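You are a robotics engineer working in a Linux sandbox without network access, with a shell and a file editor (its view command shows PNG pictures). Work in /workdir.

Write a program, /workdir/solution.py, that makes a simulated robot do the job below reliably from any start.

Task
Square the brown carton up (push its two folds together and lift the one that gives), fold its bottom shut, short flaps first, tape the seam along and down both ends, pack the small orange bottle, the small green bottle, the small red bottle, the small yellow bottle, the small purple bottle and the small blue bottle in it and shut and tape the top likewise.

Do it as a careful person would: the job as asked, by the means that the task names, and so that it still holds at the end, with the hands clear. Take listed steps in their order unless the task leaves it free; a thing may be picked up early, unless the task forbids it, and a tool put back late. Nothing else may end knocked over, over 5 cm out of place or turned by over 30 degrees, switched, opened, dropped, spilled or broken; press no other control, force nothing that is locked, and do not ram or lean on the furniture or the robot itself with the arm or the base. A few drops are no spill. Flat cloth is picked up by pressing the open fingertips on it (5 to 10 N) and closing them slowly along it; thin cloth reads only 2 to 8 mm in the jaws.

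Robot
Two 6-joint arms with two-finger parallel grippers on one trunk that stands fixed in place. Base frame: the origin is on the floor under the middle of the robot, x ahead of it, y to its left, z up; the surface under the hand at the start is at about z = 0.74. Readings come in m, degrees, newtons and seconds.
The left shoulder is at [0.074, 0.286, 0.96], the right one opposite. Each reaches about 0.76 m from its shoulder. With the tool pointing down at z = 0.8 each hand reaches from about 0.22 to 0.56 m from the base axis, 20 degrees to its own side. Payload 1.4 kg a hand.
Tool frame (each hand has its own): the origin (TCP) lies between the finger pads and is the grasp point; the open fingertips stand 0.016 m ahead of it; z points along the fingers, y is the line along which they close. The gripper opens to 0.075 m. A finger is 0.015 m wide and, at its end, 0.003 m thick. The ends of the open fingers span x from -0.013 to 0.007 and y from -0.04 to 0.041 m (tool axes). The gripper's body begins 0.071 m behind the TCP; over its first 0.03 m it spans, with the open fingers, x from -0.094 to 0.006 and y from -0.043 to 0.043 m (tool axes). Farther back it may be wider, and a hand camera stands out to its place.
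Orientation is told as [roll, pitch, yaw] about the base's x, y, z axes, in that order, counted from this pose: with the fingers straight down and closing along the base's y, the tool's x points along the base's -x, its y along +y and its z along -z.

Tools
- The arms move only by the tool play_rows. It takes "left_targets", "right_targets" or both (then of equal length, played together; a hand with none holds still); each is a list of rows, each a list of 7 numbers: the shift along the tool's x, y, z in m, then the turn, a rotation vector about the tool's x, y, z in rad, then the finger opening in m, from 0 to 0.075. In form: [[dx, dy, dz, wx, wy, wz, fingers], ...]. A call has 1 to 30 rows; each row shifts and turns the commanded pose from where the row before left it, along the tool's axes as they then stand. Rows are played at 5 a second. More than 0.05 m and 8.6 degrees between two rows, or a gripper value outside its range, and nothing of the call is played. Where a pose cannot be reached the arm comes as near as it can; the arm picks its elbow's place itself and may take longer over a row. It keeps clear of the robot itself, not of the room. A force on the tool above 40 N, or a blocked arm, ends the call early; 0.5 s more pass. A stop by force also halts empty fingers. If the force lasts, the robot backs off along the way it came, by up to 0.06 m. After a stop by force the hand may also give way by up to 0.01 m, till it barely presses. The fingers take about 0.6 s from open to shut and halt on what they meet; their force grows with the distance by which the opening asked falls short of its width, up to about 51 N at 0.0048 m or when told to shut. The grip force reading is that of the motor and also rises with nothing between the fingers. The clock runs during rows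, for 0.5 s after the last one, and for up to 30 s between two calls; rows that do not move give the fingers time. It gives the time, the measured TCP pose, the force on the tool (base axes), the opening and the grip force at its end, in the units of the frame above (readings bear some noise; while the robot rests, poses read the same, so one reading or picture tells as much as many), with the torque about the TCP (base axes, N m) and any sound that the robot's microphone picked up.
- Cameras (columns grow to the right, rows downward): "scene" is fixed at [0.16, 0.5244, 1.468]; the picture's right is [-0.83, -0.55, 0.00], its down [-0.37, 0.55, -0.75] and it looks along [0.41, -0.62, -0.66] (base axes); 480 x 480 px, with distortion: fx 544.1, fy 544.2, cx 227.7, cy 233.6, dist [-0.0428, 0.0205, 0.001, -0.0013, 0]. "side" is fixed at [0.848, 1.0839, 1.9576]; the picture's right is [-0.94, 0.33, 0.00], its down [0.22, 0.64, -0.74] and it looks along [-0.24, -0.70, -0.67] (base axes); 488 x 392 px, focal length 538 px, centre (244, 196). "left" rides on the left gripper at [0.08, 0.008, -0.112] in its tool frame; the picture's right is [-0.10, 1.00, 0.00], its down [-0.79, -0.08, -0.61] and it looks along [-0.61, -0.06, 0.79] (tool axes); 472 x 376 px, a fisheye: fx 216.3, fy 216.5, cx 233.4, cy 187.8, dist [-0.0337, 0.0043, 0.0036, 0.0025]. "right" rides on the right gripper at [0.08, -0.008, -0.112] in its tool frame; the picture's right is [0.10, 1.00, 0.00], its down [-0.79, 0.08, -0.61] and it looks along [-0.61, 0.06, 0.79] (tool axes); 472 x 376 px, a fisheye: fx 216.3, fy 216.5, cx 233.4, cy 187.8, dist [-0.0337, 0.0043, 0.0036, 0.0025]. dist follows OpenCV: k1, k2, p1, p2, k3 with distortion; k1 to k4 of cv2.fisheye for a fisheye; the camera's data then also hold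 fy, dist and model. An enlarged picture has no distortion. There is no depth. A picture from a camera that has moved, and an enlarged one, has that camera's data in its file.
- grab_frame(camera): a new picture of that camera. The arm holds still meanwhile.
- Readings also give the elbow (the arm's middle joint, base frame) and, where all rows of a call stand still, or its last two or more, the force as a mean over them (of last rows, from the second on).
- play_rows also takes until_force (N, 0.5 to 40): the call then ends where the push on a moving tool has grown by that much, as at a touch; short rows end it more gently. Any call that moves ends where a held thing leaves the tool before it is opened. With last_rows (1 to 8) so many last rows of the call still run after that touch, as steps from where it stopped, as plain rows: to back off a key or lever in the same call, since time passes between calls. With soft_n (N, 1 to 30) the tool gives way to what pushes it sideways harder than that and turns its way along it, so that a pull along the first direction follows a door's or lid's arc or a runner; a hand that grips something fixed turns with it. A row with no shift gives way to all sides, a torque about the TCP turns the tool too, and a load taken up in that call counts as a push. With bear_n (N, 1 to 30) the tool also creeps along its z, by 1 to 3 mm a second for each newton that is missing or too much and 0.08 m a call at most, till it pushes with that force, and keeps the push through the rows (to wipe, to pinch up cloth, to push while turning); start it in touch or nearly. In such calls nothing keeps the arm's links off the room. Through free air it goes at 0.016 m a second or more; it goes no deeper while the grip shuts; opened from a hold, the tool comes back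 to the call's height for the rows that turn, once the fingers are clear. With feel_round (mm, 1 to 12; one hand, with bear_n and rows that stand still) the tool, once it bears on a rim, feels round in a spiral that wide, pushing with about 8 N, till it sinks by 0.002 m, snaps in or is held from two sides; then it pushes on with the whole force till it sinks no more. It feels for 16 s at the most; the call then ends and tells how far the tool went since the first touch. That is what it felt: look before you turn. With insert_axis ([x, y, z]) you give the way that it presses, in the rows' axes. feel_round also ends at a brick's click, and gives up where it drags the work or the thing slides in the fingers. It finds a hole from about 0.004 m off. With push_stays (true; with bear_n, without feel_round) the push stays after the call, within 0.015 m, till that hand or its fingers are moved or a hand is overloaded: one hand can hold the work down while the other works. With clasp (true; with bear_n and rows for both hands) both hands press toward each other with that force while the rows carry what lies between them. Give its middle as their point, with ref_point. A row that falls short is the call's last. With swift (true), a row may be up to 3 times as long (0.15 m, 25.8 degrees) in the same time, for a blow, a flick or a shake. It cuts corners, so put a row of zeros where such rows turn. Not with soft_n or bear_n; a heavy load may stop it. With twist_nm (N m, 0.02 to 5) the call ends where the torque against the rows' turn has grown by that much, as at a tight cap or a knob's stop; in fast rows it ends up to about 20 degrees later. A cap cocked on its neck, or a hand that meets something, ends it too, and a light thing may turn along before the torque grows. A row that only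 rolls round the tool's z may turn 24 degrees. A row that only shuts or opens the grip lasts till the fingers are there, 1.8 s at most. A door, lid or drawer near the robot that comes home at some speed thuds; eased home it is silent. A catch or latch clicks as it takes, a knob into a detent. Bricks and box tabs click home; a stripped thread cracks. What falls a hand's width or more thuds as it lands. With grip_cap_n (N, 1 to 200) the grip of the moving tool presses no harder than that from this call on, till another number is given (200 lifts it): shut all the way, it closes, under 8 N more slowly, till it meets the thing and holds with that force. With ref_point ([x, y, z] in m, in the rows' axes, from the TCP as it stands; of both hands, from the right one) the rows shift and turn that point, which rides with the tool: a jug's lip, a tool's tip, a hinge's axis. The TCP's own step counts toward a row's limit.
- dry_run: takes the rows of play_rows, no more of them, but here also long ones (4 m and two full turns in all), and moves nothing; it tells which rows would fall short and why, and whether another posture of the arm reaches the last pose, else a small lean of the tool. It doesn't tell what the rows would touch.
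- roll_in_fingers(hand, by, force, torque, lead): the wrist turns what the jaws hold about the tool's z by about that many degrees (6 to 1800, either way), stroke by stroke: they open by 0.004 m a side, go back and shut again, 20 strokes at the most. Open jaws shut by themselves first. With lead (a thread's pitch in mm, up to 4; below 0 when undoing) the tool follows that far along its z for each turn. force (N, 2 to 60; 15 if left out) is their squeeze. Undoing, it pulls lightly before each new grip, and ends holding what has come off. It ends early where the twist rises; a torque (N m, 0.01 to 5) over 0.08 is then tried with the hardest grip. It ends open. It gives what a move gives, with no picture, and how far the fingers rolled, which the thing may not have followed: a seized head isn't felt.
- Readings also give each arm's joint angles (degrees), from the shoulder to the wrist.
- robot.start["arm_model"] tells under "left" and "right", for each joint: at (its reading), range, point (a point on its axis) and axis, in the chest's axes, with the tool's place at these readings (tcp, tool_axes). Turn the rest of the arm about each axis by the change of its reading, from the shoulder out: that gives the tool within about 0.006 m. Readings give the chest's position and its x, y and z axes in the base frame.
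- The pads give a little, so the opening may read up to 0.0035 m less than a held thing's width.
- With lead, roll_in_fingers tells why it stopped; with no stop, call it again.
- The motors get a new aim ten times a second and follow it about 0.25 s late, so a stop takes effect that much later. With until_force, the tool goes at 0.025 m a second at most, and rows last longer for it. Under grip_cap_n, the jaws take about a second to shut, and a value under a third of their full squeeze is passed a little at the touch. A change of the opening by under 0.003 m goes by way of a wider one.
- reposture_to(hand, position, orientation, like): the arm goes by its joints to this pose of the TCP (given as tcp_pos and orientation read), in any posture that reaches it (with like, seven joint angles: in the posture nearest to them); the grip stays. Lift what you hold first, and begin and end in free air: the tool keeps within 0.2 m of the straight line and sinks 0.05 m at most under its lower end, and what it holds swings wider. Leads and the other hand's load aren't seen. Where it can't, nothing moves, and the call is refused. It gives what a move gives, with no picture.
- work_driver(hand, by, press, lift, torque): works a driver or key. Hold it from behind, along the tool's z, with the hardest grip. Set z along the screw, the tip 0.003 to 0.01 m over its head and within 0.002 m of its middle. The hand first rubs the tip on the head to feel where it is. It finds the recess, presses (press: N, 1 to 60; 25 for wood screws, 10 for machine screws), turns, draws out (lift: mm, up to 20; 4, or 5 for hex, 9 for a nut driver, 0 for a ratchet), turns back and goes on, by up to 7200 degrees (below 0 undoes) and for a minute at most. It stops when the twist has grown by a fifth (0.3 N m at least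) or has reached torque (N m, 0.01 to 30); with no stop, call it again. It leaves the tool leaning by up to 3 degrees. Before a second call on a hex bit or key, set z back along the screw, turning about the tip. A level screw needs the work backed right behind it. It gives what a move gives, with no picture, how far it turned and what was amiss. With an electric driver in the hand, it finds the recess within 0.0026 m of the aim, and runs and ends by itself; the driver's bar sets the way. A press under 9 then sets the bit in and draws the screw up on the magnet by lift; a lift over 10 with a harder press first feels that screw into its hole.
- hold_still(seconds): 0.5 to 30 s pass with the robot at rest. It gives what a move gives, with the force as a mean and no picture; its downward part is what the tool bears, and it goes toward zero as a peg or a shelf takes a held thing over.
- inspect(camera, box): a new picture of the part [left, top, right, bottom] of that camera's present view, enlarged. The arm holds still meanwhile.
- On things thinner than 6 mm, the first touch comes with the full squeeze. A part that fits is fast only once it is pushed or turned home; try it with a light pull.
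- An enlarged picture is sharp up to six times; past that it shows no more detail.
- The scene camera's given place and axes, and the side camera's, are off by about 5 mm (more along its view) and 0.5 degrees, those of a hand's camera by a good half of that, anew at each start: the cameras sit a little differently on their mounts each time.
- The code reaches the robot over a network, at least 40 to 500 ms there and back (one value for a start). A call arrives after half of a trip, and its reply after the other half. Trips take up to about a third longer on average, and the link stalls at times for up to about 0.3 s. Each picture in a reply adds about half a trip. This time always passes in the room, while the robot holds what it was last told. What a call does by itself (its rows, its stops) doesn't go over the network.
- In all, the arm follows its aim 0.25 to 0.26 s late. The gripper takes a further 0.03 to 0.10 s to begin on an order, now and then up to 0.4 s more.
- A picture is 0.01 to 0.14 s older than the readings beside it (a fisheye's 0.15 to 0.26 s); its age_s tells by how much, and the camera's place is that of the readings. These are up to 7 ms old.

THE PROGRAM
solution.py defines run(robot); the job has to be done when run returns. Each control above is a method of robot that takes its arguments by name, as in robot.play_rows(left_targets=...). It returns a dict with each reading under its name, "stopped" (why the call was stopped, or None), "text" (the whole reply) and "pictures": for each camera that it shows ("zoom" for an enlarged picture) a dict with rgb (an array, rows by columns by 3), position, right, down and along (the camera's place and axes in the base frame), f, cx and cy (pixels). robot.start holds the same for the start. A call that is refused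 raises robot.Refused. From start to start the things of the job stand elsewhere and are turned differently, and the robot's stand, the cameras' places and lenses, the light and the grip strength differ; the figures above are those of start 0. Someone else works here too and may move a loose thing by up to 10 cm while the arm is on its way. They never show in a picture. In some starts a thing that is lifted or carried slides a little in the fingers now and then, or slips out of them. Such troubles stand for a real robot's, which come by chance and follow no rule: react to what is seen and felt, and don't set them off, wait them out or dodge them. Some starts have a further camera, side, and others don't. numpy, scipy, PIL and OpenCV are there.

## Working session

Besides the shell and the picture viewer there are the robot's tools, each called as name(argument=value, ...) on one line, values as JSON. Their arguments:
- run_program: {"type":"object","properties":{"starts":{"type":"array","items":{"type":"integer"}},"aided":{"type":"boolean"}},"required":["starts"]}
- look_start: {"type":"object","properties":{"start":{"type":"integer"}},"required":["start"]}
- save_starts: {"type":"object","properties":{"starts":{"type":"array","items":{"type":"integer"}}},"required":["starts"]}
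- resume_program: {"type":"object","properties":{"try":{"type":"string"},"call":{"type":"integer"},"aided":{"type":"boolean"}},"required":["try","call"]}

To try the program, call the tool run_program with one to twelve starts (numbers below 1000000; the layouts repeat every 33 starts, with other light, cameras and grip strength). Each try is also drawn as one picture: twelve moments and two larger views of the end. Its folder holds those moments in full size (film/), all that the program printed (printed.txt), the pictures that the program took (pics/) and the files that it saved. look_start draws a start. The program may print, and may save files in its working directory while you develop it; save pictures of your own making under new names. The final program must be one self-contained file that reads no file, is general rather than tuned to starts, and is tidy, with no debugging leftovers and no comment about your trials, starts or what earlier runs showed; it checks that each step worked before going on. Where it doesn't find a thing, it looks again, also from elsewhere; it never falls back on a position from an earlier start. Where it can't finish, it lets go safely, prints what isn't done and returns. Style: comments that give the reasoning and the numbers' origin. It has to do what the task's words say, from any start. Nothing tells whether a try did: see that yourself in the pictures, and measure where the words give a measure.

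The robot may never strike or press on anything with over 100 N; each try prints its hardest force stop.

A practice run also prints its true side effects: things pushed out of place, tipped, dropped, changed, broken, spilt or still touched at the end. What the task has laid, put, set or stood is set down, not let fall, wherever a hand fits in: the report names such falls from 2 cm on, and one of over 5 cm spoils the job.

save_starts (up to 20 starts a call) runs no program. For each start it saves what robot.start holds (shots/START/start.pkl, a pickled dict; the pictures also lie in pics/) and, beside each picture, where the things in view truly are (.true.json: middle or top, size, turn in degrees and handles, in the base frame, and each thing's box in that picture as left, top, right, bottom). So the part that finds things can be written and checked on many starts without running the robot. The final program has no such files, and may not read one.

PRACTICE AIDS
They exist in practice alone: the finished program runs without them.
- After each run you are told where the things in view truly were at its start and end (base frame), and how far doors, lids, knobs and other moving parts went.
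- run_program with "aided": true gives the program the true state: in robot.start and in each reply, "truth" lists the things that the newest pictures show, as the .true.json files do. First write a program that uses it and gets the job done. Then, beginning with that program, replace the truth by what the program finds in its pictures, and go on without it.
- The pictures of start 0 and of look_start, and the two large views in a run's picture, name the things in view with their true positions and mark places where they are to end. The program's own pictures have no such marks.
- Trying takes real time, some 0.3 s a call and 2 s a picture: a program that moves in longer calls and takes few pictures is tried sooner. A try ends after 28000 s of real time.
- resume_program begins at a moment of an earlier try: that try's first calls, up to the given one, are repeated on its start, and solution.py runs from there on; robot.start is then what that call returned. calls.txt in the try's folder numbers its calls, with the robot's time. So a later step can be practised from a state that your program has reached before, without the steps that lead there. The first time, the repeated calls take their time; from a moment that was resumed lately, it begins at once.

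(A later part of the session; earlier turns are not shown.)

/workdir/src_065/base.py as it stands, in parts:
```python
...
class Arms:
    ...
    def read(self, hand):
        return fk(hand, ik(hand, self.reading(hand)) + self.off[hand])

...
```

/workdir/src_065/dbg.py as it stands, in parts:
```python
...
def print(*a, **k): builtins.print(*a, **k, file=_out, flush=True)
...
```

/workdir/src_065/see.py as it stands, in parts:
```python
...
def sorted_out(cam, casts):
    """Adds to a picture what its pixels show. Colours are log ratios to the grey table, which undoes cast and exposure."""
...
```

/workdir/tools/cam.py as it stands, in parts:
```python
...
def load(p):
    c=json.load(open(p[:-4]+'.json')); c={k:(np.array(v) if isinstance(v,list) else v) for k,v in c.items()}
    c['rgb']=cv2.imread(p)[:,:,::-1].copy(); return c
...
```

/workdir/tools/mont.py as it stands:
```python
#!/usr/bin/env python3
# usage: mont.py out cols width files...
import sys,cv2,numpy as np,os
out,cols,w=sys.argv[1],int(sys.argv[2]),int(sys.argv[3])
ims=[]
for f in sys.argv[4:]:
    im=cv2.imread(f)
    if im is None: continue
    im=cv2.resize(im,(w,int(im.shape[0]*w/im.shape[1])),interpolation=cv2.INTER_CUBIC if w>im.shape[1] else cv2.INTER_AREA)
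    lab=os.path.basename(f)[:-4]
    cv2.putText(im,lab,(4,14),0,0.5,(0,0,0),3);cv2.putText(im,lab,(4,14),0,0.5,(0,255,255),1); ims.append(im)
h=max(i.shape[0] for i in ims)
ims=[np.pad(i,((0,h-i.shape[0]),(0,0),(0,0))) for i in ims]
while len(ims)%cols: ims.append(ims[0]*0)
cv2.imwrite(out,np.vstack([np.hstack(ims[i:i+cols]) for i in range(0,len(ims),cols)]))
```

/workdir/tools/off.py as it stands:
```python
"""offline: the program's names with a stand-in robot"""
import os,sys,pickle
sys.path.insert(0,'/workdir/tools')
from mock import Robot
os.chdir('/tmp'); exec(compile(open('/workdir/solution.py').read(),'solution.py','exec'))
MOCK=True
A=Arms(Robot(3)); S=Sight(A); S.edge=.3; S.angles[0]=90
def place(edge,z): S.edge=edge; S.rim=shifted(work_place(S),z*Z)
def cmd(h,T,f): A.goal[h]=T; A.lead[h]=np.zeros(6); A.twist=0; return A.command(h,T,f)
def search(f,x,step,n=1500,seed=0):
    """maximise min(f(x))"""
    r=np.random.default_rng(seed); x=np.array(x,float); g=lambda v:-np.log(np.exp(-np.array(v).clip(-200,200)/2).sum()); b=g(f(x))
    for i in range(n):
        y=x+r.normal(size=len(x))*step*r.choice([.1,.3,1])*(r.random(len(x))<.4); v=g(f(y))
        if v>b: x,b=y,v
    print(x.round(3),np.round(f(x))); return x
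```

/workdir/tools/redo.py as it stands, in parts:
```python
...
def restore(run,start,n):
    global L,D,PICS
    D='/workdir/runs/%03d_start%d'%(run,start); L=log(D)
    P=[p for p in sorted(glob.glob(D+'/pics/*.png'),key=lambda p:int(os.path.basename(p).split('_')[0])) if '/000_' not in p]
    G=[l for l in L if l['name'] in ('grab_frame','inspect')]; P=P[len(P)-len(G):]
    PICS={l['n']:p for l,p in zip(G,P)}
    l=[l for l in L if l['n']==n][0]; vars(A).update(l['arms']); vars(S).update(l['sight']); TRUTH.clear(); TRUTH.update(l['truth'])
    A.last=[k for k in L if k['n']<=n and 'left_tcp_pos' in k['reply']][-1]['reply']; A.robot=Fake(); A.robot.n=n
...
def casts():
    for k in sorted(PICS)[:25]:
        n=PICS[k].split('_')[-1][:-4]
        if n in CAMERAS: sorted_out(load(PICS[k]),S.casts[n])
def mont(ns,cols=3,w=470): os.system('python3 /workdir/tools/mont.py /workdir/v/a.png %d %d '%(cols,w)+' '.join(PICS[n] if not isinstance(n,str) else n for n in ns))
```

View /workdir/runs/065_start2023/film.png

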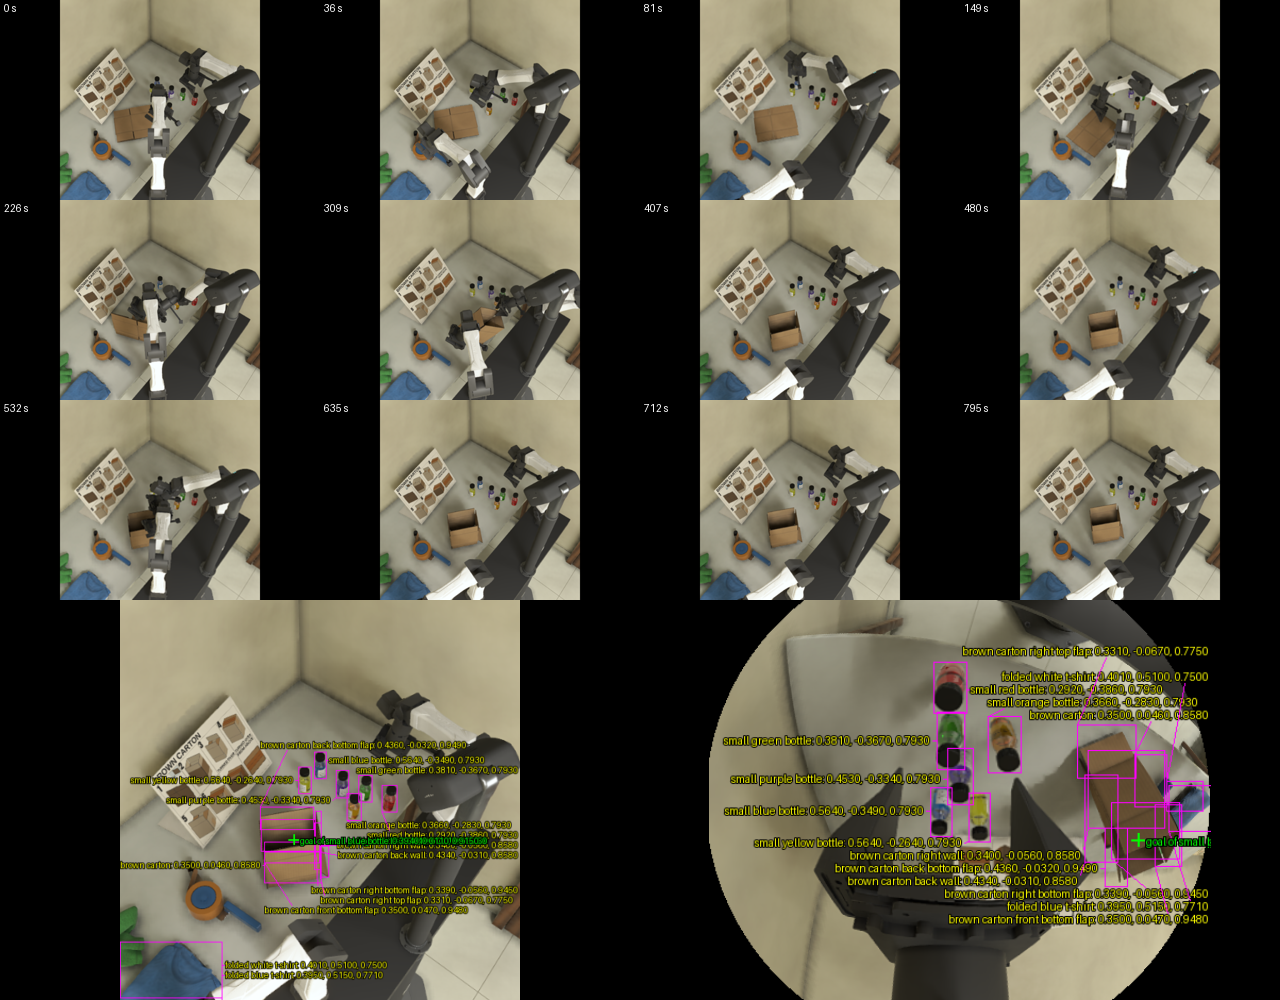

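```bash
cd /workdir; cat tools/o | head -20; awk '/1raised/{f=1} f' runs/065_start2023/out.txt | cut -c1-230 | head -90
```

```text
#!/bin/bash
# o run start [from-pattern] : out.txt, compact
sed -n "/${3:-.}/,\$p" /workdir/runs/$(printf %03d $1)_start$2/out.txt | sed -E 's/ -0( |\)|;)/ 0\1/g; s/ -0( |\)|;)/ 0\1/g; s/ 0 0 0 0 err/ err/; s/([ (\[-])0\./\1./g; s/, / /g; s/  +/ /g; s/ w0\.0//g' | cut -c1-${4:-200}
== 1raised @106 t=183
  look#111 sr q0.94 K(0.416 0.039 0.745; -90) 2 0 -0 -66 0 0 0 0 0 err(14 -3 -0; -0) [-1.4  0.5 -0.5 -1.  -0.7  0.1]
pinched #114 | r e(1 0 1; 0 -0 -0) F(-0.6 -1.6 0.2) w2.6 | C [0.467, 0.097, 0.742] y-89 t0 bB-66 W2
stood #117 | r e(-1 0 -0; -0 0 -0) F(-0.6 -0.7 0.7) w2.6 | C [0.474, 0.092, 0.859] y-159 t90 bB-66 W2
   refind scene 0.38 0.46
   refind left 0.38 0.31
  look#120 sl q0.38 K(0.481 0.088 0.932; -160) 1 0 0 -70 0 0 0 0 0 err(-39 -25 7; -1) [-0.4 -0.1 -0.1 -2.8 -0.9 -1.5]
   refind scene 0.46 0.45
   refind left 0.46 0.61
  look#123 sl q0.61 K(0.507 0.102 0.941; -159) 0 0 0 -69 0 0 0 0 0 err(-13 -10 15; 0) [-0.6  0.2 -0.  -3.2 -0.8 -0.7]
  look#132 sl q0.61 K(0.514 0.105 0.943; -159) 1 0 0 -68 0 0 0 0 0 err(-2 -7 15; -0) [-0.8  0.3  0.1 -3.3 -0.5 -0.1]
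pinched #136 | l e(-2 1 -0; 0 1 -0) F(-1.9 1.0 -0.5) w2.2 | C [0.472, 0.094, 0.859] y-159 t89 bB-67 W3
drawn #137 | l e(0 5 6; 1 -1 1) F(3.2 -1.8 3.6) w2.1 | r e(4 1 4; 0 -3 1) F(-1.9 2.3 -2.8) w2.6 | C [0.409, 0.069, 0.857] y-156 t81 bB-74 W41
drawn #138 | l e(7 7 14; 1 -3 1) F(3.2 3.4 4.3) w2.2 | r e(7 4 10; 1 -6 2) F(-3.3 -1.1 -0.6) w2.6 | C [0.325, 0.028, 0.856] y-153 t79 bB-76 W84 fB2
drawn #139 | l e(8 -1 16; -1 -4 0) F(1.2 5.4 6.5) w2.2 | r e(10 2 5; 0 -6 1) F(-1.5 -2.7 -1.0) w2.6 | C [0.294, -0.008, 0.857] y-154 t80 bB-73 W133 fB4
drawn #141 | l e(-4 -10 16; -3 -1 -1) F(-4.0 0.2 8.7) w2.2 | r e(3 -0 13; 1 -2 -0) F(1.3 -1.5 3.6) w2.6 | C [0.296, 0.008, 0.859] y-155 t80 bB-77 W99 fB5
   refind scene 0.22 0.52
   refind left 0.52 0.5
  look#146 sl q0.52 K(0.363 -0.064 0.920; -129) 90 2 -3 -68 -0 0 0 0 0 err(28 -30 1; 26) [ 0.1  0.5 -0.4 -2.6 -2.1 -2.3]
straight #149 | r e(5 40 42; 12 -4 5) F(-3.2 -0.2 9.9) w2.6 | C [0.33, 0.061, 0.903] y-138 t99 bB16 W84 rB-6 rT-67
   refind scene 0.17 0.15
   refind right 0.17 0.22
  look#155 sr q0.17 K(0.363 -0.064 0.920; -129) 90 2 -3 -5 -0 0 0 0 0 err(59 -50 -35; -8) [-1.5  0.6 -0.7 -1.  -0.7  0.1]
Trouble: the carton is not to be seen as it should be.
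end #155 | l e(1 -2 -0; -0 -0 0) F(0.2 -0.8 0.7) w40.2 | r e(-2 2 3; 0 -1 1) F(1.3 1.0 -1.3) w49.6 | C [0.261, 0.023, 0.893] y-121 t85 bB-5 W82
   refind None 0.07 0.07
   refind scene 0.07 0.78
   refind scene 0.78 0.78
  look#168 s q0.78 K(0.381 0.046 0.920; -125) 85 -2 1 -0 -4 0 0 0 0 err(20 -7 -0; -4)
  look#173 slr q0.75 K(0.380 0.045 0.920; -123) 83 1 1 7 -7 0 0 0 0 err(20 -7 -0; -2) [ 0.   0.9 -1.2 -2.7 -2.1 -1.6] [-1.9  0.5 -0.5 -0.9 -0.9  0.7]
  spot#176 right o(8 -5; 1.00) g(4 -5; 0.99) p(2 -6; 1.00) b(0 -10; 1.00)
  look#179 sr q0.74 K(0.382 0.044 0.920; -124) 84 1 1 5 -7 0 0 0 0 err(22 -9 -0; -3) [-2.2  0.2 -0.5 -0.5 -0.3  0.8]
pinched #182 | r e(1 -0 1; 0 -0 -0) F(-0.4 -1.8 0.4) w2.6 | C [0.321, 0.087, 0.858] y-122 t89 bB4 W83 rT-31
   limit left [ 61.  37.  50. 112. 123. 122.]
   parted 189 [57.  0.] [22.  2.]
!! 189  ['left hrm can: row 27 (row 27: joint 4 at its end (1 is at the shoulder); short by 0.012 m and 0.0 degrees)'] [-0.0312  0.0668]
   parted 191 [80.  4.] [22.  2.]
!! 191  ['left hrm can: row 2 (row 2: joint 4 at its end (1 is at the shoulder); short by 0.041 m and 7.0 degrees)'] [-0.0453 -0.0009]
Trouble: a pose was out of reach.
end #191 | l e(-0 -0 -0; 0 0 0) F(1.4 -0.1 0.4) w40.0 | r e(1 1 0; 0 -0 -0) F(0.1 -0.7 1.7) w2.6 | C [0.321, 0.087, 0.858] y-122 t89 bB4 W83 rT-31
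   limit left [ 51.  16.  58.  95. 110. 114.]
   parted 205 [8. 0.] [11.  2.]
   limit left [ 47.  15.  56.  94. 108. 109.]
   anchored right 209 [0.    0.141] None
   refind None 0.79 0.79
  look#211 s q0.79 K(0.388 0.037 0.920; -127) 85 0 2 6 -9 0 0 0 0 err(22 -10 -0; -2)
  look#216 slr q0.8 K(0.385 0.038 0.920; -127) 84 1 1 5 -6 0 0 0 0 err(20 -9 -0; -2) [ 0.2  1.3 -1.6 -2.5 -1.9 -1.1] [-2.3  0.  -0.2 -0.7 -0.9  0.7]
  spot#219 right o(6 -8; 1.00) g(2 -8; 1.00) p(1 -9; 1.01) b(0 -14; 1.00)
  look#222 sr q0.73 K(0.387 0.038 0.920; -127) 86 1 1 6 -6 0 0 0 0 err(21 -10 -0; -2) [-2.5 -0.1 -0.3 -0.5 -0.6  0.4]
pinched #225 | r e(2 1 3; 1 -1 0) F(-0.1 0.2 0.9) w2.6 | C [0.328, 0.084, 0.858] y-126 t88 bB5 W84 rT-31
   limit left [ 61.  36.  51. 109. 123. 118.]
   parted 236 [94. 38.] [40.  2.]
!! 236  ['left hrm can: row 17 (row 17: joint 4 at its end (1 is at the shoulder); short by 0.018 m and 0.0 degrees)'] [-0.0417 -0.036 ]
Trouble: a pose was out of reach.
end #236 | l e(-0 -0 -0; 0 0 0) F(-0.5 1.6 -2.3) w40.0 | r e(2 2 2; 1 -1 0) F(-0.1 0.8 1.2) w2.6 | C [0.327, 0.084, 0.858] y-125 t89 bB5 W84 rT-31
   limit left [ 37.  35.  13. 105. 119.  97.]
   parted 246 [7. 0.] [-2.  2.]
!! 246  ['left hrm can: row 1 (row 1: joint 4 at its end (1 is at the shoulder); short by 0.009 m and 1.0 degrees)'] [-0.002   0.0975]
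   parted 250 [1. 0.] [-8.  2.]
   anchored left 251 [0.    0.169] None
   limit left [ 35.  33.  15.  99. 121. 104.]
   parted 255 [18.  0.] [52.  2.]
!! 255  ['left hrm can: row 1 (row 1: the arm would meet the other arm; short by 0.008 m and 2.0 degrees)'] [0.0516 0.1013]
!! 256  ['left hrm can: row 3 (row 3: joint 4 at its end (1 is at the shoulder); short by 0.013 m and 6.0 degrees)'] [0.339  0.1008]
   anchored left 257 [0.001 0.663] None
   anchored right 259 [0.    0.141] None
   refind None 0.76 0.76
  look#261 s q0.76 K(0.394 0.032 0.920; -129) 86 2 3 8 -10 0 0 0 0 err(23 -11 -0; -1)
  look#266 slr q0.76 K(0.391 0.032 0.920; -129) 85 4 -0 6 -6 0 -0 0 0 err(20 -11 -0; -1) [ 0.6  1.5 -1.9 -1.9 -1.6 -0.3] [-2.3 -0.2 -0.  -0.8 -0.8  0.7]
  spot#269 right o(6 -9; 1.00) g(2 -9; 1.00) p(1 -10; 1.01) b(1 -15; 1.00)
  look#272 sr q0.64 K(0.392 0.033 0.920; -130) 87 4 -0 6 -6 0 -0 0 0 err(20 -10 -0; -2) [-2.4 -0.3 -0.1 -0.5 -0.5  0.4]
pinched #275 | r e(2 2 3; 0 -0 0) F(0.3 -0.2 -0.1) w2.6 | C [0.333, 0.08, 0.857] y-128 t88 bB4 W85 rT-31
   limit left [ 61.  35.  53. 107. 123. 115.]
   parted 279 [35.  0.] [4. 2.]
!! 279  ['left hrm can: row 29 (row 29: the arm would meet the other arm; short by 0.003 m and 0.0 degrees)'] [0.0034 0.0939]
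   parted 287 [95. 41.] [40.  2.]
!! 287  ['left hrm can: row 5 (row 5: joint 6 at its end (1 is at the shoulder); short by 0.042 m and 1.0 degrees)'] [-0.0534 -0.0367]
Trouble: a pose was out of reach.
end #287 | l e(-0 -0 -0; 0 0 0) F(0.3 -1.2 1.5) w40.0 | r e(2 3 2; 0 -0 0) F(-0.1 -0.4 -0.2) w2.6 | C [0.332, 0.08, 0.857] y-128 t88 bB4 W85 rT-31
   limit left [ 57.  12.  90.  74. 121. 120.]
   parted 297 [6. 0.] [5. 2.]
!! 297  ['left hrm can: row 2 (row 2: joint 6 at its end (1 is at the shoulder); short by 0.011 m and 0.0 degrees)'] [0.0052 0.0781]
   anchored left 305 [0.  0.1] None
   anchored right 307 [0.  0.1] None
   refind None 0.77 0.77
  look#309 s q0.77 K(0.398 0.030 0.920; -129) 87 3 2 8 -9 0 -0 0 0 err(22 -12 -0; -1)
  look#314 slr q0.75 K(0.395 0.030 0.920; -128) 86 5 -2 6 -5 0 -0 0 0 err(19 -12 -0; -0) [ 0.8  1.6 -2.1 -1.4 -1.2  0.6] [-2.3 -0.4  0.  -0.8 -0.6  0.5]
  spot#317 right o(7 -10; 1.00) g(3 -10; 1.00) p(2 -12; 1.02) b(3 -17; 1.01)
  look#320 sr q0.73 K(0.396 0.031 0.920; -130) 87 5 -2 6 -5 0 -0 0 0 err(20 -10 -0; -2) [-2.3 -0.3 -0.1 -0.5 -0.5  0.2]
pinched #323 | r e(1 2 1; 0 -0 0) F(-0.4 -0.5 0.9) w2.6 | C [0.335, 0.078, 0.857] y-128 t88 bB4 W86 rT-31
```

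```bash
cd /workdir; awk '/^def sweep_flap/{f=1} f' src/job1.py
```

```text
def sweep_flap(A, S):
    """One stroke of the left fingertip, which takes the flap by its edge and over the top while the right one pins the carton."""
    def scoop(p):
        return at(p, flat(S)[:3, :3] @ rot(X, 28) @ rot(Y, -15) @ DOWN)

    def places(up):
        angle = -S.angles[RIGHT]
        before = vec(0.125, -HIGH / 2 - FLAP * cosd(angle) - 0.016, max(FLAP * sind(angle) - 0.008, 0.003 + up))
        # The pinning hand leans toward the flap no more than its reach needs, or its camera would be in the flap's way.
        pins = [flat(S) @ at(vec(0.128, 0.014, 0.01), rot(X, lean) @ rot(Y, 34) @ axes(-Z, x=-Y)) for lean in range(2, 30, 2)]
        return scoop(apply(flat(S), before)), shifted(max(pins, key=lambda T: min(margin("right", T), 14)), up * Z)

    def stroke(angles, shares):
        # The push points 25 degrees inside the arc, which keeps the fingertip from going over the edge.
        pushes = [s * LONG_CREASE / FLAP / cosd(25) * (cosd(a) * away + sind(a) * Z) for a, s in zip(np.minimum(1.5 * angles, 65 - angles), shares)]
        A.play({"left": [(scoop(hinge + FLAP * (sind(a) * Z - cosd(a) * away) + slide * min(a / 20, 1) * Z), 0, f) for a, f in zip(angles, pushes)],
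                "right": [(A.goal["right"], 0, -np.interp(a, (30, 60), (12, 9.5)) * Z - 0.6 * level(f)) for a, f in zip(angles, pushes)]})
        state(A, "arc")  # DBG
        # A fingertip that has gone over the edge runs ahead by 6 mm for each newton of its push.
        return A.miss("left") @ away > -0.018

    for hand, T in zip(HANDS, places(0.04)):
        A.travel(hand, T, 0)
    S.look(*HANDS, angles=(0, 0, 0, S.angles[RIGHT] / 8, 0))
    angle, away = max(-S.angles[RIGHT], 0), flat(S)[:3, 1]
    A.both(*places(0.02), speed=0.06)
    for hand in HANDS:
        A.settle(hand, 0.003)
    if angle < 18:
        # That flap overhangs the short one under it by 4 mm, so a fingertip that stands on the table catches it alone.
        A.both(*places(0), (-2 * Z, -6 * Z), speed=0.04)
        state(A, "planted")  # DBG
        # A leaning finger jams when it is pushed along the table, so the carton is brought to the finger.
        A.move("right", shifted(A.goal["right"], -0.03 * away), push=-4 * Z - 3 * away, speed=0.03)
        A.both(scoop(A.tip("left")), shifted(A.goal["right"], -A.miss("right")), (4 * away, -12 * Z - away), speed=0.03)
        state(A, "in")  # DBG
        # The edge first slides down the finger's smooth side to its rubber tip.
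        hinge, slide, angle = A.tip("left") + FLAP * away, 0.008, 0
    else:
        A.both(*places(0), (NONE, -11 * Z), speed=0.04)
        hinge, slide = apply(flat(S), vec(0.125, -HIGH / 2, -0.008)), 0
    S.rim, S.angles[RIGHT] = shifted(S.rim, ((hinge - S.rim[:3, 3]) @ away + 0.004) * away), -angle
    S.maybe = [(S.rim, np.where(np.arange(9) == RIGHT, -a, S.angles)) for a in (0, 30, 55)]
    if all(stroke(angles, np.clip(0.5 + (angles - angle) / 8, 0, 1)) for angles in np.linspace(angle, 118, 60).reshape(3, -1)):
        S.angles[RIGHT] = -55
        A.robot.hold_still(seconds=6)
        stroke(np.linspace(110, 55, 8), np.linspace(0.8, 0, 8))
    else:
        A.ease_off("left")
        A.move("left", shifted(A.goal["left"], (TABLE + 0.06 - A.tip("left")[2]) * Z), speed=0.08)
    A.move("left", shifted(A.goal["left"], 0.025 * Z - 0.04 * away), speed=0.08)
    A.ease_off("right")
    A.move("right", shifted(A.goal["right"], 0.07 * Z), speed=0.08)
    S.look(*HANDS, angles=(0, 0, 0, 12, 0))


def raise_flap(A, S):
    """Bends the upper long bottom flap up, to have a handle on the flat carton. Below 50 degrees no hand can grip it."""
    for _ in range(5):
        if S.angles[RIGHT] < -50:
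            return
        sweep_flap(A, S)
    raise Trouble("the flap does not come up")


def flap_grip(angle):
    """The right hand's grip on the raised flap of the flat carton, seen from the middle of that flap's crease."""
    return pose(0.047 * X, rot(X, angle)) @ at(vec(0, CARD / 2, 0.028), rot(Y, 38) @ axes(-Z, x=X))


def crease(square, side):
    """The middle of a long flap's crease, seen from the rim."""
    return pose(side * WIDE * vec(cosd(square), sind(square), 0))


def pinch(A, S, hand, grip, opening, **doubt):
    """Goes along the fingers to a flap and grips it. grip() gives the tool's pose from what is known of the carton."""
    for _ in range(4):
        guess = grip()
        A.travel(hand, backed(guess, 0.02 + opening), opening)
        S.look("scene", hand, **doubt)
        if gap(grip(), guess)[0] < 0.03:
            A.move(hand, backed(grip(), 0.04), speed=0.08)
            A.settle(hand, 0.003)
            A.move(hand, grip(), speed=0.06)
            A.settle(hand, 0.003)
            if 0.001 < A.fingers(hand, 0) < 0.005 or MOCK:
                state(A, "pinched", [hand])  # DBG
                return
            A.fingers(hand, opening)
            A.move(hand, backed(grip(), 0.05), speed=0.08)
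    raise Trouble("the %s hand has missed the flap" % hand)


def pinch_raised(A, S):
    pinch(A, S, "right", lambda: S.rim @ crease(S.angles[0], 1) @ flap_grip(S.angles[RIGHT]), 0.04, angles=(S.angles[0] / 15, 0, 0, 8, 0))


def pinch_other(A, S):
    """Between the short flaps a strip of the other long flap, 0.05 m wide, stands free even while the carton is flat."""
    grip = at(vec(0.047, -CARD / 2, 0.033), rot(Y, 36) @ axes(-Z, x=X))
    pinch(A, S, "left", lambda: S.rim @ crease(S.angles[0], -1) @ grip, 0.04, angles=(1, 0, 0, 5, 0), lift=0.8)


def stand_up(A, S):
    """Stands the flat carton up by its raised flap, bottom end up, and takes the opposite flap with the left hand."""
    rest(A, "left")
    pinch_raised(A, S)
    start, lying, W, poses = flat(S) @ pose(WIDE * X), (S.rim, S.angles), work_place(S), [A.goal["right"]]
    for s in np.linspace(0, 1, 12):
        middle = start[:3, 3] + s * (W[:3, 3] + vec(0.025, 0.045, 0) - start[:3, 3])
        middle[2] = TABLE + 0.015 + (HIGH / 2 + FLAP) * sind(90 * s)
        S.rim = pose(middle, rot(Z, yaw_of(start) + s * wrap(-160 - yaw_of(start))) @ rot(X, 90 - 90 * s)) @ pose(HIGH / 2 * Z)
        poses.append(S.rim @ inv(lying[0]) @ poses[0])
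    S.rim = shifted(S.rim, -0.01 * Z)
    try:
        A.move("right", poses, speed=0.1, spin=25)
        A.move("right", shifted(poses[-1], -0.01 * Z), speed=0.04)
        A.settle("right")
        state(A, "stood", ["right"])  # DBG
        pinch_other(A, S)
        check(A.width("right") > 0.001, "the flap has slipped from the right hand")
    except Trouble:
        # A flat carton does not stand by itself, so it is laid down again.
        A.fingers("left", 0.04)
        rest(A, "left")
        if A.width("right") > 0.001:
            A.move("right", poses[np.argmin([gap(T, A.goal["right"])[1] for T in poses])::-1], speed=0.08, spin=25)
        S.rim, S.angles = lying
        raise


def open_walls(A, S):
    """Draws the long walls apart by the gripped flaps. Held 45 degrees past square for 20 s, the folds spring back to square."""
    rim, end, (first, raised) = S.rim, shifted(work_place(S), (TABLE + HIGH + FLAP + 0.005) * Z), S.angles[[0, RIGHT]]
    grips = {hand: inv(rim @ crease(first, -SIDE[hand])) @ A.goal[hand] for hand in HANDS}

    def draw(squares, rims, force):
        S.rim, S.angles[0] = end, min(0.7 * squares.max(), 90)
        A.play({hand: [(K @ crease(a, -SIDE[hand]) @ grips[hand], 0, -SIDE[hand] * force * min(1, a / 15) * K[:3, :3] @ vec(-sind(a), cosd(a), 0))
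                       for a, K in zip(squares, rims)] for hand in HANDS})
        state(A, "drawn")  # DBG

    for shares in np.linspace(0.015, 1, 36).reshape(3, -1):
        draw(np.interp(shares, (0, 1), (first, 135)), [blend(rim, end, min(1.5 * s, 1)) for s in shares], 5)
    A.robot.hold_still(seconds=20)
    draw(np.linspace(130, 90, 10), [end] * 10, 0)
    A.both(*(shifted(A.goal[hand], -0.005 * Z) for hand in HANDS), (-Z, -Z), speed=0.03)
    A.fingers("left", 0.04)
    A.move("left", backed(A.goal["left"], 0.06))
    S.look("scene", "left")
    A.travel("left", shifted(A.goal["left"], 0.15 * Y))
    # The raised flap is bent back 15 degrees past straight.
    hinge, T = S.rim @ crease(S.angles[0], 1), A.goal["right"]
    A.move("right", [turned(T, hinge[:3, 3], hinge[:3, 0], a) for a in np.linspace(0, 15 - raised, 10)], push=-3 * Z)
    state(A, "straight", ["right"])  # DBG
    S.angles[RIGHT] = -5
    A.move("right", turned(T, hinge[:3, 3], hinge[:3, 0], -raised))
    A.fingers("right", 0.05)
    A.move("right", backed(A.goal["right"], 0.06))


def square_up(A, S):
    if lies_flat(S):
        make_room(A, S)
        lay_ready(A, S)
        raise_flap(A, S)
        mark(A, "1raised")  # DBG
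        stand_up(A, S)
    else:
        pinch_raised(A, S)
        pinch_other(A, S)
    open_walls(A, S)
    S.look("scene", "right")
    state(A, "square", [])  # DBG
    check(abs(S.angles[0] - 90) < 10, "the carton has not stayed square")
```

```bash
cd /workdir; awk '/^class Sight/{f=1} f' src/see.py; cat tools/redo.py
```

```text
class Sight:
    """Keeps track of the things on the table, and of how far the three cameras are from where they are said to be."""

    def __init__(self, arms):
        self.arms, arms.things = arms, self.things
        self.edge, self.gun, self.gun_home = None, None, None
        self.failures, self.chance = 0, np.random.default_rng(0)
        self.bottles, self.fallen, self.moved, self.packed, self.taken = {}, {}, [], {}, {}
        self.rim, self.angles, self.maybe = None, np.zeros(9), []
        self.scene_off, self.mounts, self.casts = np.zeros(6), {hand: {} for hand in HANDS}, {name: [] for name in CAMERAS}
        self.doubt = np.diag(np.r_[np.full(6, 0.6), np.full(12, 1.5)] ** 2)

    def solids(self, change=np.zeros(15)):
        a = self.angles + change[6:]
        return placed(nudged(self.rim, change), panels(a[0], a[1:5], a[5:]))

    def things(self):
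        """All that stands in an arm's way."""
        things = [bottle_solid(p) for p in self.bottles.values()] + [(shifted(M, ROUND * Z), vec(TALL / 2, ROUND, ROUND)) for M in self.fallen.values()]
        home = self.gun if self.gun_home is None else self.gun_home
        if self.edge is not None:
            # The instruction card leans back from 0.4 m behind the table's edge.
            things.append((pose(vec(self.edge + 0.45, 0, TABLE + 0.11), rot(Y, 20)), vec(0.01, 0.22, 0.125)))
        if home is not None:
            # The job's part of the table ends with the tape gun. Further left lie other things, such as folded shirts.
            things.append((pose(vec(self.edge + 0.33, home[1, 3] + 0.425, TABLE)), vec(0.3, 0.3, 0.05)))
        return things + ([] if self.gun is None else gun_solids(self.gun)) + ([] if self.rim is None else self.solids())

    def corrected(self, name, cam, change=np.zeros(6)):
        if name in HANDS:
            q = ik(name, self.arms.read(name))
            M = fk(name, q + change) @ inv(fk(name, q - self.arms.off[name]))
        else:
            M = nudged(pose(cam["position"]), self.scene_off + change) @ pose(-np.asarray(cam["position"]))
        return dict(cam, position=apply(M, cam["position"]), **{k: M[:3, :3] @ cam[k] for k in ("right", "down", "along")})

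    def picture(self, name):
        """A new picture, in which what the arms hide is marked as not clear."""
        cam = sorted_out(self.arms.robot.grab_frame(camera=name)["pictures"][name], self.casts[name])
        if name in HANDS:
            T, errors = self.arms.reading(name), self.mounts[name]
            # Something dark behind a finger spoils that measure, so it is the median over all the places that the hand has looked from.
            if self.arms.width(name) > OPEN - 0.0006:
                errors[tuple(np.round(T[:3, 3] / 0.03))] = mount_error(cam, T)
            cam["position"] = cam["position"] + T[:3, :3] @ np.median(list(errors.values()) or [NONE], axis=0)
        for hand in set(HANDS) - {name}:
            for p, r in zip(*body(hand, self.arms.read(hand))):
                depth = (p - cam["position"]) @ cam["along"]
                if r > 0.035 and depth > 0.08:
                    cv2.circle(cam["clear"], project(cam, p).clip(-9999, 9999).astype(int), int(0.036 * cam["f"] / np.linalg.norm(p - cam["position"])), 0, -1)
        return cam

    def view(self, name):
        return self.corrected(name, self.picture(name))

    def seat(self):
        low = min(T[2, 3] - np.abs(T[2, :3]) @ half for T, half in self.solids())
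        self.rim = shifted(self.rim, (TABLE - low) * Z)

    def find(self, cam):
        """Moves the carton, in its present shape, to where it best covers the card in a picture."""
        P = edge_points(self.solids())[::7]
        middle = (P.min(0) + P.max(0)) / 2
        marks = [("card", middle * Z + size * (P - middle), weight) for size, weight in ((0.93, 1), (1.2, -0.5))]
        self.rim = match([cam], marks, (self.edge, -0.3, -90), (self.edge + 0.38, 0.4, 90))[0] @ shifted(self.rim, -level(middle))

    def fit(self, views, prior):
        """Fits the carton's edges and the cameras' errors to pictures: the share of its outline found, the changes, their weights."""
        x = np.zeros(33)
        for reach in (14, 10, 7, 5, 3.5, 2.5, 1.8, 1.3):
            solids = self.solids(x[:15])
            P = edge_points(solids)
            moved = [edge_points(self.solids(x[:15] + 0.05 * k)) for k in np.eye(15)]
            H, g, counts = prior.copy(), -prior @ x, []
            for name, view in views.items():
                own = slice(15 + 6 * CAMERAS.index(name), 21 + 6 * CAMERAS.index(name))
                cam = self.corrected(name, view, x[own])
                i, normal, offset, weight, seen = edge_offsets(cam, solids, reach)
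                q, J = project(cam, P[i]), np.zeros((33, len(i)))
                J[:15] = [((project(cam, M[i]) - q) * normal).sum(1) / 0.05 for M in moved]
                J[own] = [((project(self.corrected(name, view, x[own] + 0.05 * k), P[i]) - q) * normal).sum(1) / 0.05 for k in np.eye(6)]
                counts.append(((weight[seen] > 0.4).sum(), seen.sum() + 5))
                weight = weight / (1 + reach) ** 2
                H, g = H + J * weight @ J.T, g + J * weight @ offset
            x = x + np.linalg.solve(H, g)
        found, expected = np.transpose(counts)
        return (found.sum() / expected.sum() + max(found / expected)) / 2, x, H, self.rim, self.angles

    def look(self, *names, shift=1.5, turn=6.0, angles=(4, 4, 4, 4, 4), lift=0.0):
        """Fits the carton to new pictures. The numbers say how far it may be from the last estimate (cm, degrees)."""
        if not lift:
            self.seat()
        if MOCK and self.rim is not None and (self.gun is not None or self.bottles or self.packed): self.arms.robot.n += len(names); return {}  # DBG
        views = {n: self.picture(n) for n in names}
        prior = np.diag(np.r_[shift, shift, lift, 5 * lift, 5 * lift, turn, angles, np.zeros(22)] ** 2 + 1e-6)
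        # An arm's error changes with its posture and with the play in its joints.
        drift = np.r_[np.zeros(6), np.tile(vec(0.3, 0.3, 0.3, 0.8, 0.8, 0.8), 2)] * np.repeat([n in names for n in CAMERAS], 6)
        prior[15:, 15:] = self.doubt + np.diag(drift ** 2)
        prior, guesses, best = np.linalg.inv(prior), [(self.rim, self.angles)] + self.maybe, (-1,)
        # If little of its outline is where it should be, the carton is searched for all over the table.
        for name in (None, *names):
            for self.rim, self.angles in guesses if best[0] < 0.6 else ():
                if name:
                    self.find(self.corrected(name, views[name]))
                other = self.fit(views, prior)
                if best[0] > 0: print("   refind", name, round(best[0], 2), round(other[0], 2))  # DBG
                best = other if other[0] > best[0] + (0.1 if name else 0.03) else best
        share, x, H, self.rim, self.angles = best
        if share < 0.3:
            report(self, views, share)  # DBG
            raise Trouble("the carton is not to be seen as it should be")
        self.rim, self.angles, self.maybe = nudged(self.rim, x), self.angles + x[6:15], []
        self.scene_off, self.doubt = self.scene_off + x[15:21], np.linalg.inv(H)[15:, 15:]
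        for h, change in zip(HANDS, x[21:].reshape(2, 6)):
            self.arms.correct(h, self.arms.off[h] + change)
        report(self, views, share)  # DBG
        return {name: self.corrected(name, view) for name, view in views.items()}
"""offline: restore(run,start,n) sets A,S to the state at call n; pics(...) feeds saved pictures"""
exec(open('/workdir/tools/off.py').read()); MOCK=False
import glob
from an import log
from cam import load
class Fake:
    def __init__(s): s.n=0; s.q={}
    def grab_frame(s,camera): return {'pictures':{camera:load(s.q[camera])}}
def restore(run,start,n):
    global L,D,PICS
    D='/workdir/runs/%03d_start%d'%(run,start); L=log(D)
    P=[p for p in sorted(glob.glob(D+'/pics/*.png'),key=lambda p:int(os.path.basename(p).split('_')[0])) if '/000_' not in p]
    G=[l for l in L if l['name'] in ('grab_frame','inspect')]; P=P[len(P)-len(G):]
    PICS={l['n']:p for l,p in zip(G,P)}
    l=[l for l in L if l['n']==n][0]; vars(A).update(l['arms']); vars(S).update(l['sight']); TRUTH.clear(); TRUTH.update(l['truth'])
    A.last=[k for k in L if k['n']<=n and 'left_tcp_pos' in k['reply']][-1]['reply']; A.robot=Fake(); A.robot.n=n
def pics(*ns):
    A.robot.q={PICS[n].split('_')[-1][:-4]:PICS[n] for n in ns}; return list(A.robot.q)
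def casts():
    for k in sorted(PICS)[:25]:
        n=PICS[k].split('_')[-1][:-4]
        if n in CAMERAS: sorted_out(load(PICS[k]),S.casts[n])
def mont(ns,cols=3,w=470): os.system('python3 /workdir/tools/mont.py /workdir/v/a.png %d %d '%(cols,w)+' '.join(PICS[n] if not isinstance(n,str) else n for n in ns))
```

```bash
cd /workdir; sed -n 1,175p src/see.py | awk '/^def sorted_out/{f=1} /^def match/{f=0} f' ; awk '/^def edge_offsets/{f=1} /^def (gun_|roll_in|mount|table_edge|bottles_in)|^class/{f=0} f' src/see.py; grep -n "def report" -A32 src/dbg.py; ls runs/065_start2023 | head -20
```

```text
def sorted_out(cam, casts):
    """Adds to a picture what its pixels show. Colours are log ratios to the grey table, which undoes cast and exposure."""
    r, g, b = np.log(cv2.GaussianBlur(cam["rgb"].astype(np.float32), (0, 0), 0.7) + 3).transpose(2, 0, 1)
    values = np.dstack([r - g, g - b, g])
    table = sample(values, project(cam, grid(np.arange(0.3, 0.62, 0.01), np.arange(-0.45, 0.45, 0.01), TABLE))[None])[0]
    grey = [v[(np.hypot(v[:, 0], v[:, 1] - 0.08) < 0.18) & (v[:, 2] > np.log(70))] for v in (table, values[::5, ::5].reshape(-1, 3))]
    # A camera's exposure changes, but its cast stays. So that is taken from the picture that has shown the most of the table.
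    *cast, exposure = np.median(grey[len(grey[0]) < 100], axis=0)
    casts.append((len(grey[0]), cast))
    red, yellow, light = (values - np.float32([*max(casts)[1], exposure])).transpose(2, 0, 1)
    cam = dict(cam, light=light, hue=atan2d(yellow, red), colour=np.hypot(red, yellow))
    dark = cv2.morphologyEx(np.uint8((light < -0.7) & (red + yellow < 0.2)), cv2.MORPH_OPEN, np.ones((5, 5)))
    return dict(cam, card=tinted(cam, 55, 12, 0.2) * ramp(light, -1.8, -1.5), tape=tinted(cam, 55, 12, 0.55), blue=tinted(cam, -140, 25, 0.3),
                clear=np.float32(1 - cv2.dilate(dark, np.ones((5, 5)), borderValue=1)))


def on_level(cam, pixel, z):
    """The point at height z that a pixel shows, or None if it is far off the table."""
    P = grid(np.arange(0, 1, 0.03), np.arange(-0.9, 0.9, 0.03), z)
    p = P[np.linalg.norm(project(cam, P) - pixel, axis=1).argmin()]
    for _ in range(3):
        q = project(cam, [p, p + 0.001 * X, p + 0.001 * Y])
        p = p + np.r_[0.001 * np.linalg.lstsq((q[1:] - q[0]).T, pixel - q[0], rcond=None)[0], 0].clip(-0.03, 0.03)
    return p if np.linalg.norm(project(cam, p) - pixel) < 1 else None


def edge_offsets(cam, solids, reach):
    """Looks for the solids' edges in a picture: which points show, their normals, how far off they lie, how surely."""
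    P, eye = edge_points(solids), cam["position"]
    far = np.linalg.norm(P - eye, axis=1)
    aside = np.cross(P - eye, np.vstack([EDGES[:, 3:] @ T[:3, :3].T for T, _ in solids]))
    aside *= (1.5 * far / cam["f"] / (np.linalg.norm(aside, axis=1) + 1e-9))[:, None]
    (da, a), (db, b) = first_hit(eye, P - aside, solids), first_hit(eye, P + aside, solids)
    facing = np.array([T[:3, 1] for T, _ in solids])
    outline = (db > 8) * 1.0 - (da > 8)
    inner = (np.maximum(da, db) < 8) & (a != b) & ((np.abs(da - db) > 0.03) | (np.abs((facing[a] * facing[b]).sum(1)) < 0.8))
    shown = np.flatnonzero(((outline != 0) | inner & (reach < 3)) & (first_hit(eye, P, solids)[0] > far - 0.001))
    q, outline = project(cam, P[shown]), outline[shown, None]
    normal = project(cam, (P + aside)[shown]) - q
    normal /= np.linalg.norm(normal, axis=1, keepdims=True) + 1e-9
    steps = np.arange(-2.5 * reach, 2.5 * reach + 0.1, 0.5)

    def across(image, shift):
        return sample(cam[image], q[:, None] + (steps[:, None] + shift) * normal[:, None])

    edge = np.where(outline, ramp(outline * (across("card", -1.2) - across("card", 1.2)), 0.2, 0.8),
                    0.5 * ramp(np.abs(across("light", -1) - across("light", 1)), 0.08, 0.4))
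    edge = edge ** 2 * across("clear", 0) * np.exp(-0.5 * (steps / reach) ** 2)
    total = edge.sum(1)
    seen = (outline[:, 0] != 0) & (across("clear", 0).min(1) > 0.5)
    return shown, normal, edge @ steps / (total + 1e-9), total / (total + 0.7), seen


# The outline of an open finger as its camera sees it, in the tool's axes: up the back edge, round the tip, down the outer side.
FINGER = np.array([(-39.5, 37.5, -34.6), (-23, 37.5, -8.6), (-8, 37.5, 13.1), (5, 37.5, 15.4), (5, 40.2, 16.6), (5, 44, -5.6),
                   (5, 52.2, -27.6), (5, 62.5, -51.6)]) / 1000


93:def report(S, cams, good):
94-    W = S.solids(); c = TRUTH.get('brown carton', dict(centre=NONE, yaw=0)); T = min((W[6][0], W[9][0]), key=lambda T: np.linalg.norm(T[:3, 3] - c['centre']))
95-    print('  look#%d %s q%s K(%.3f %.3f %.3f; %.0f) %s err(%.0f %.0f %.0f; %.0f)' % (S.arms.robot.n, ''.join(n[0] for n in cams), np.round(good, 2), *S.rim[:3, 3], atan2d(S.rim[1, 0], S.rim[0, 0]), ' '.join('%.0f' % a for a in S.angles), *(T[:3, 3] - c['centre']) * 1000, wrap(2 * (atan2d(T[1, 0], T[0, 0]) - c['yaw'])) / 2),
96-          *[S.arms.off[n].round(1) for n in cams if n in HANDS])
97-    s = np.linspace(-1, 1, 9); o = np.ones(9); P = np.vstack([np.c_[s, -o, o], np.c_[o, -o, -s], np.c_[-s, -o, -o], np.c_[-o, -o, s]])
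98-    for n, cam in cams.items():
99-        cam = S.corrected(n, cam); im = cam['rgb'][:, :, ::-1].copy()
100-        for T, h in W: cv2.polylines(im, [((project(cam, apply(T, P * h)) - .5) * 16).astype(np.int32)], True, (0, 255, 0), 1, cv2.LINE_AA, 4)
101-        cv2.imwrite('L%03d_%s.png' % (S.arms.robot.n, n), cv2.addWeighted(im, 0.45, cam['rgb'][:, :, ::-1].copy(), 0.55, 0))
102-def viewpoint(A, hand, P, normal, n=1500):
103-    rng = np.random.default_rng(1); free = A.freedom(hand, 0.075); best = (-9, ik(hand, A.goal[hand]))
104-    for i in range(n):
105-        q = np.clip(best[1] + rng.normal(size=6) * rng.choice([5, 15, 40]), *LIMITS.T); T = fk(hand, q); d = apply(T, vec(0.08, 0, -0.112)) - P
106-        v = -unit(d) @ T[:3, :3]
107-        s = min(unit(d) @ normal, 0.75) + 3 * min(v @ vec(-0.2, 0, 0.98) - 0.85, 0) - 2 * abs(np.linalg.norm(d) - 0.2)
108-        if s > best[0] and free(T).min() > 0.03: best = s, q
109-    return fk(hand, best[1])
110-def folded(S, flap, end):
111-    if MOCK: return
112-    which = 'top' if S.packed else 'bottom'
113-    a = sorted(v['now'] for n, v in TRUTH.items() if which + ' flap' in n and (('left' in n or 'right' in n) == (flap < 3)))
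114-    if 'truth' in S.arms.last and a[flap % 2] < end - 22: raise Trouble('TRUE flap %d at %s' % (flap, a))
115-def stowed(S):
116-    print('   packed', *['%s(%.0f %.0f %.0f; t%.0f)' % (n.split()[1][0], *apply(inv(S.rim), v['centre']) * 1000, v.get('tilt', 0)) for n, v in TRUTH.items() if 'bottle' in n and np.abs(apply(inv(S.rim), v['centre'])[:2]).max() < 0.08])
117-def troubled(A):
118-    state(A, 'end')
119-    if not MOCK: zoom(A.robot, 'scene', vec(0.42, 0.03, 0.82), 0.22); A.robot.grab_frame(camera='left'); A.robot.grab_frame(camera='right')
L017_right.png
L017_scene.png
L021_left.png
L021_right.png
L021_scene.png
L061_left.png
L061_right.png
L074_left.png
L074_right.png
L074_scene.png
L080_left.png
L080_right.png
L105_left.png
L105_right.png
L111_right.png
L111_scene.png
L120_left.png
L120_scene.png
L123_left.png
L123_scene.png
```

```bash
cd /workdir/tools; cat > /tmp/a.py <<'E'
exec(open('redo.py').read())
restore(65,2023,144)
print([ (k,PICS[k].split('/')[-1]) for k in PICS if 116<k<150])
ims=[]
for n in (119,120,145,146):
    nm=PICS[n].split('_')[-1][:-4]
    c=sorted_out(load(PICS[n]),list(S.casts[nm]))
    cv2.imwrite('/tmp/c%d.png'%n,(c['card']*255).astype(np.uint8))
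    print(n,nm,max(S.casts[nm]))
mont([D+'/L120_scene.png',D+'/L120_left.png',D+'/L146_scene.png',D+'/L146_left.png','/tmp/c119.png','/tmp/c120.png','/tmp/c145.png','/tmp/c146.png'],4,440)
E
python3 /tmp/a.py 2>&1 | tail || true
```

```text
[(119, '144_scene.png'), (120, '145_left.png'), (122, '147_scene.png'), (123, '148_left.png'), (131, '157_scene.png'), (132, '158_left.png'), (145, '173_scene.png'), (146, '174_left.png')]
119 scene (2025, [np.float32(0.012370925), np.float32(0.063987516)])
120 left (1656, [np.float32(0.04509404), np.float32(0.14538217)])
145 scene (2025, [np.float32(0.012370925), np.float32(0.063987516)])
146 left (1656, [np.float32(0.04509404), np.float32(0.14538217)])
```

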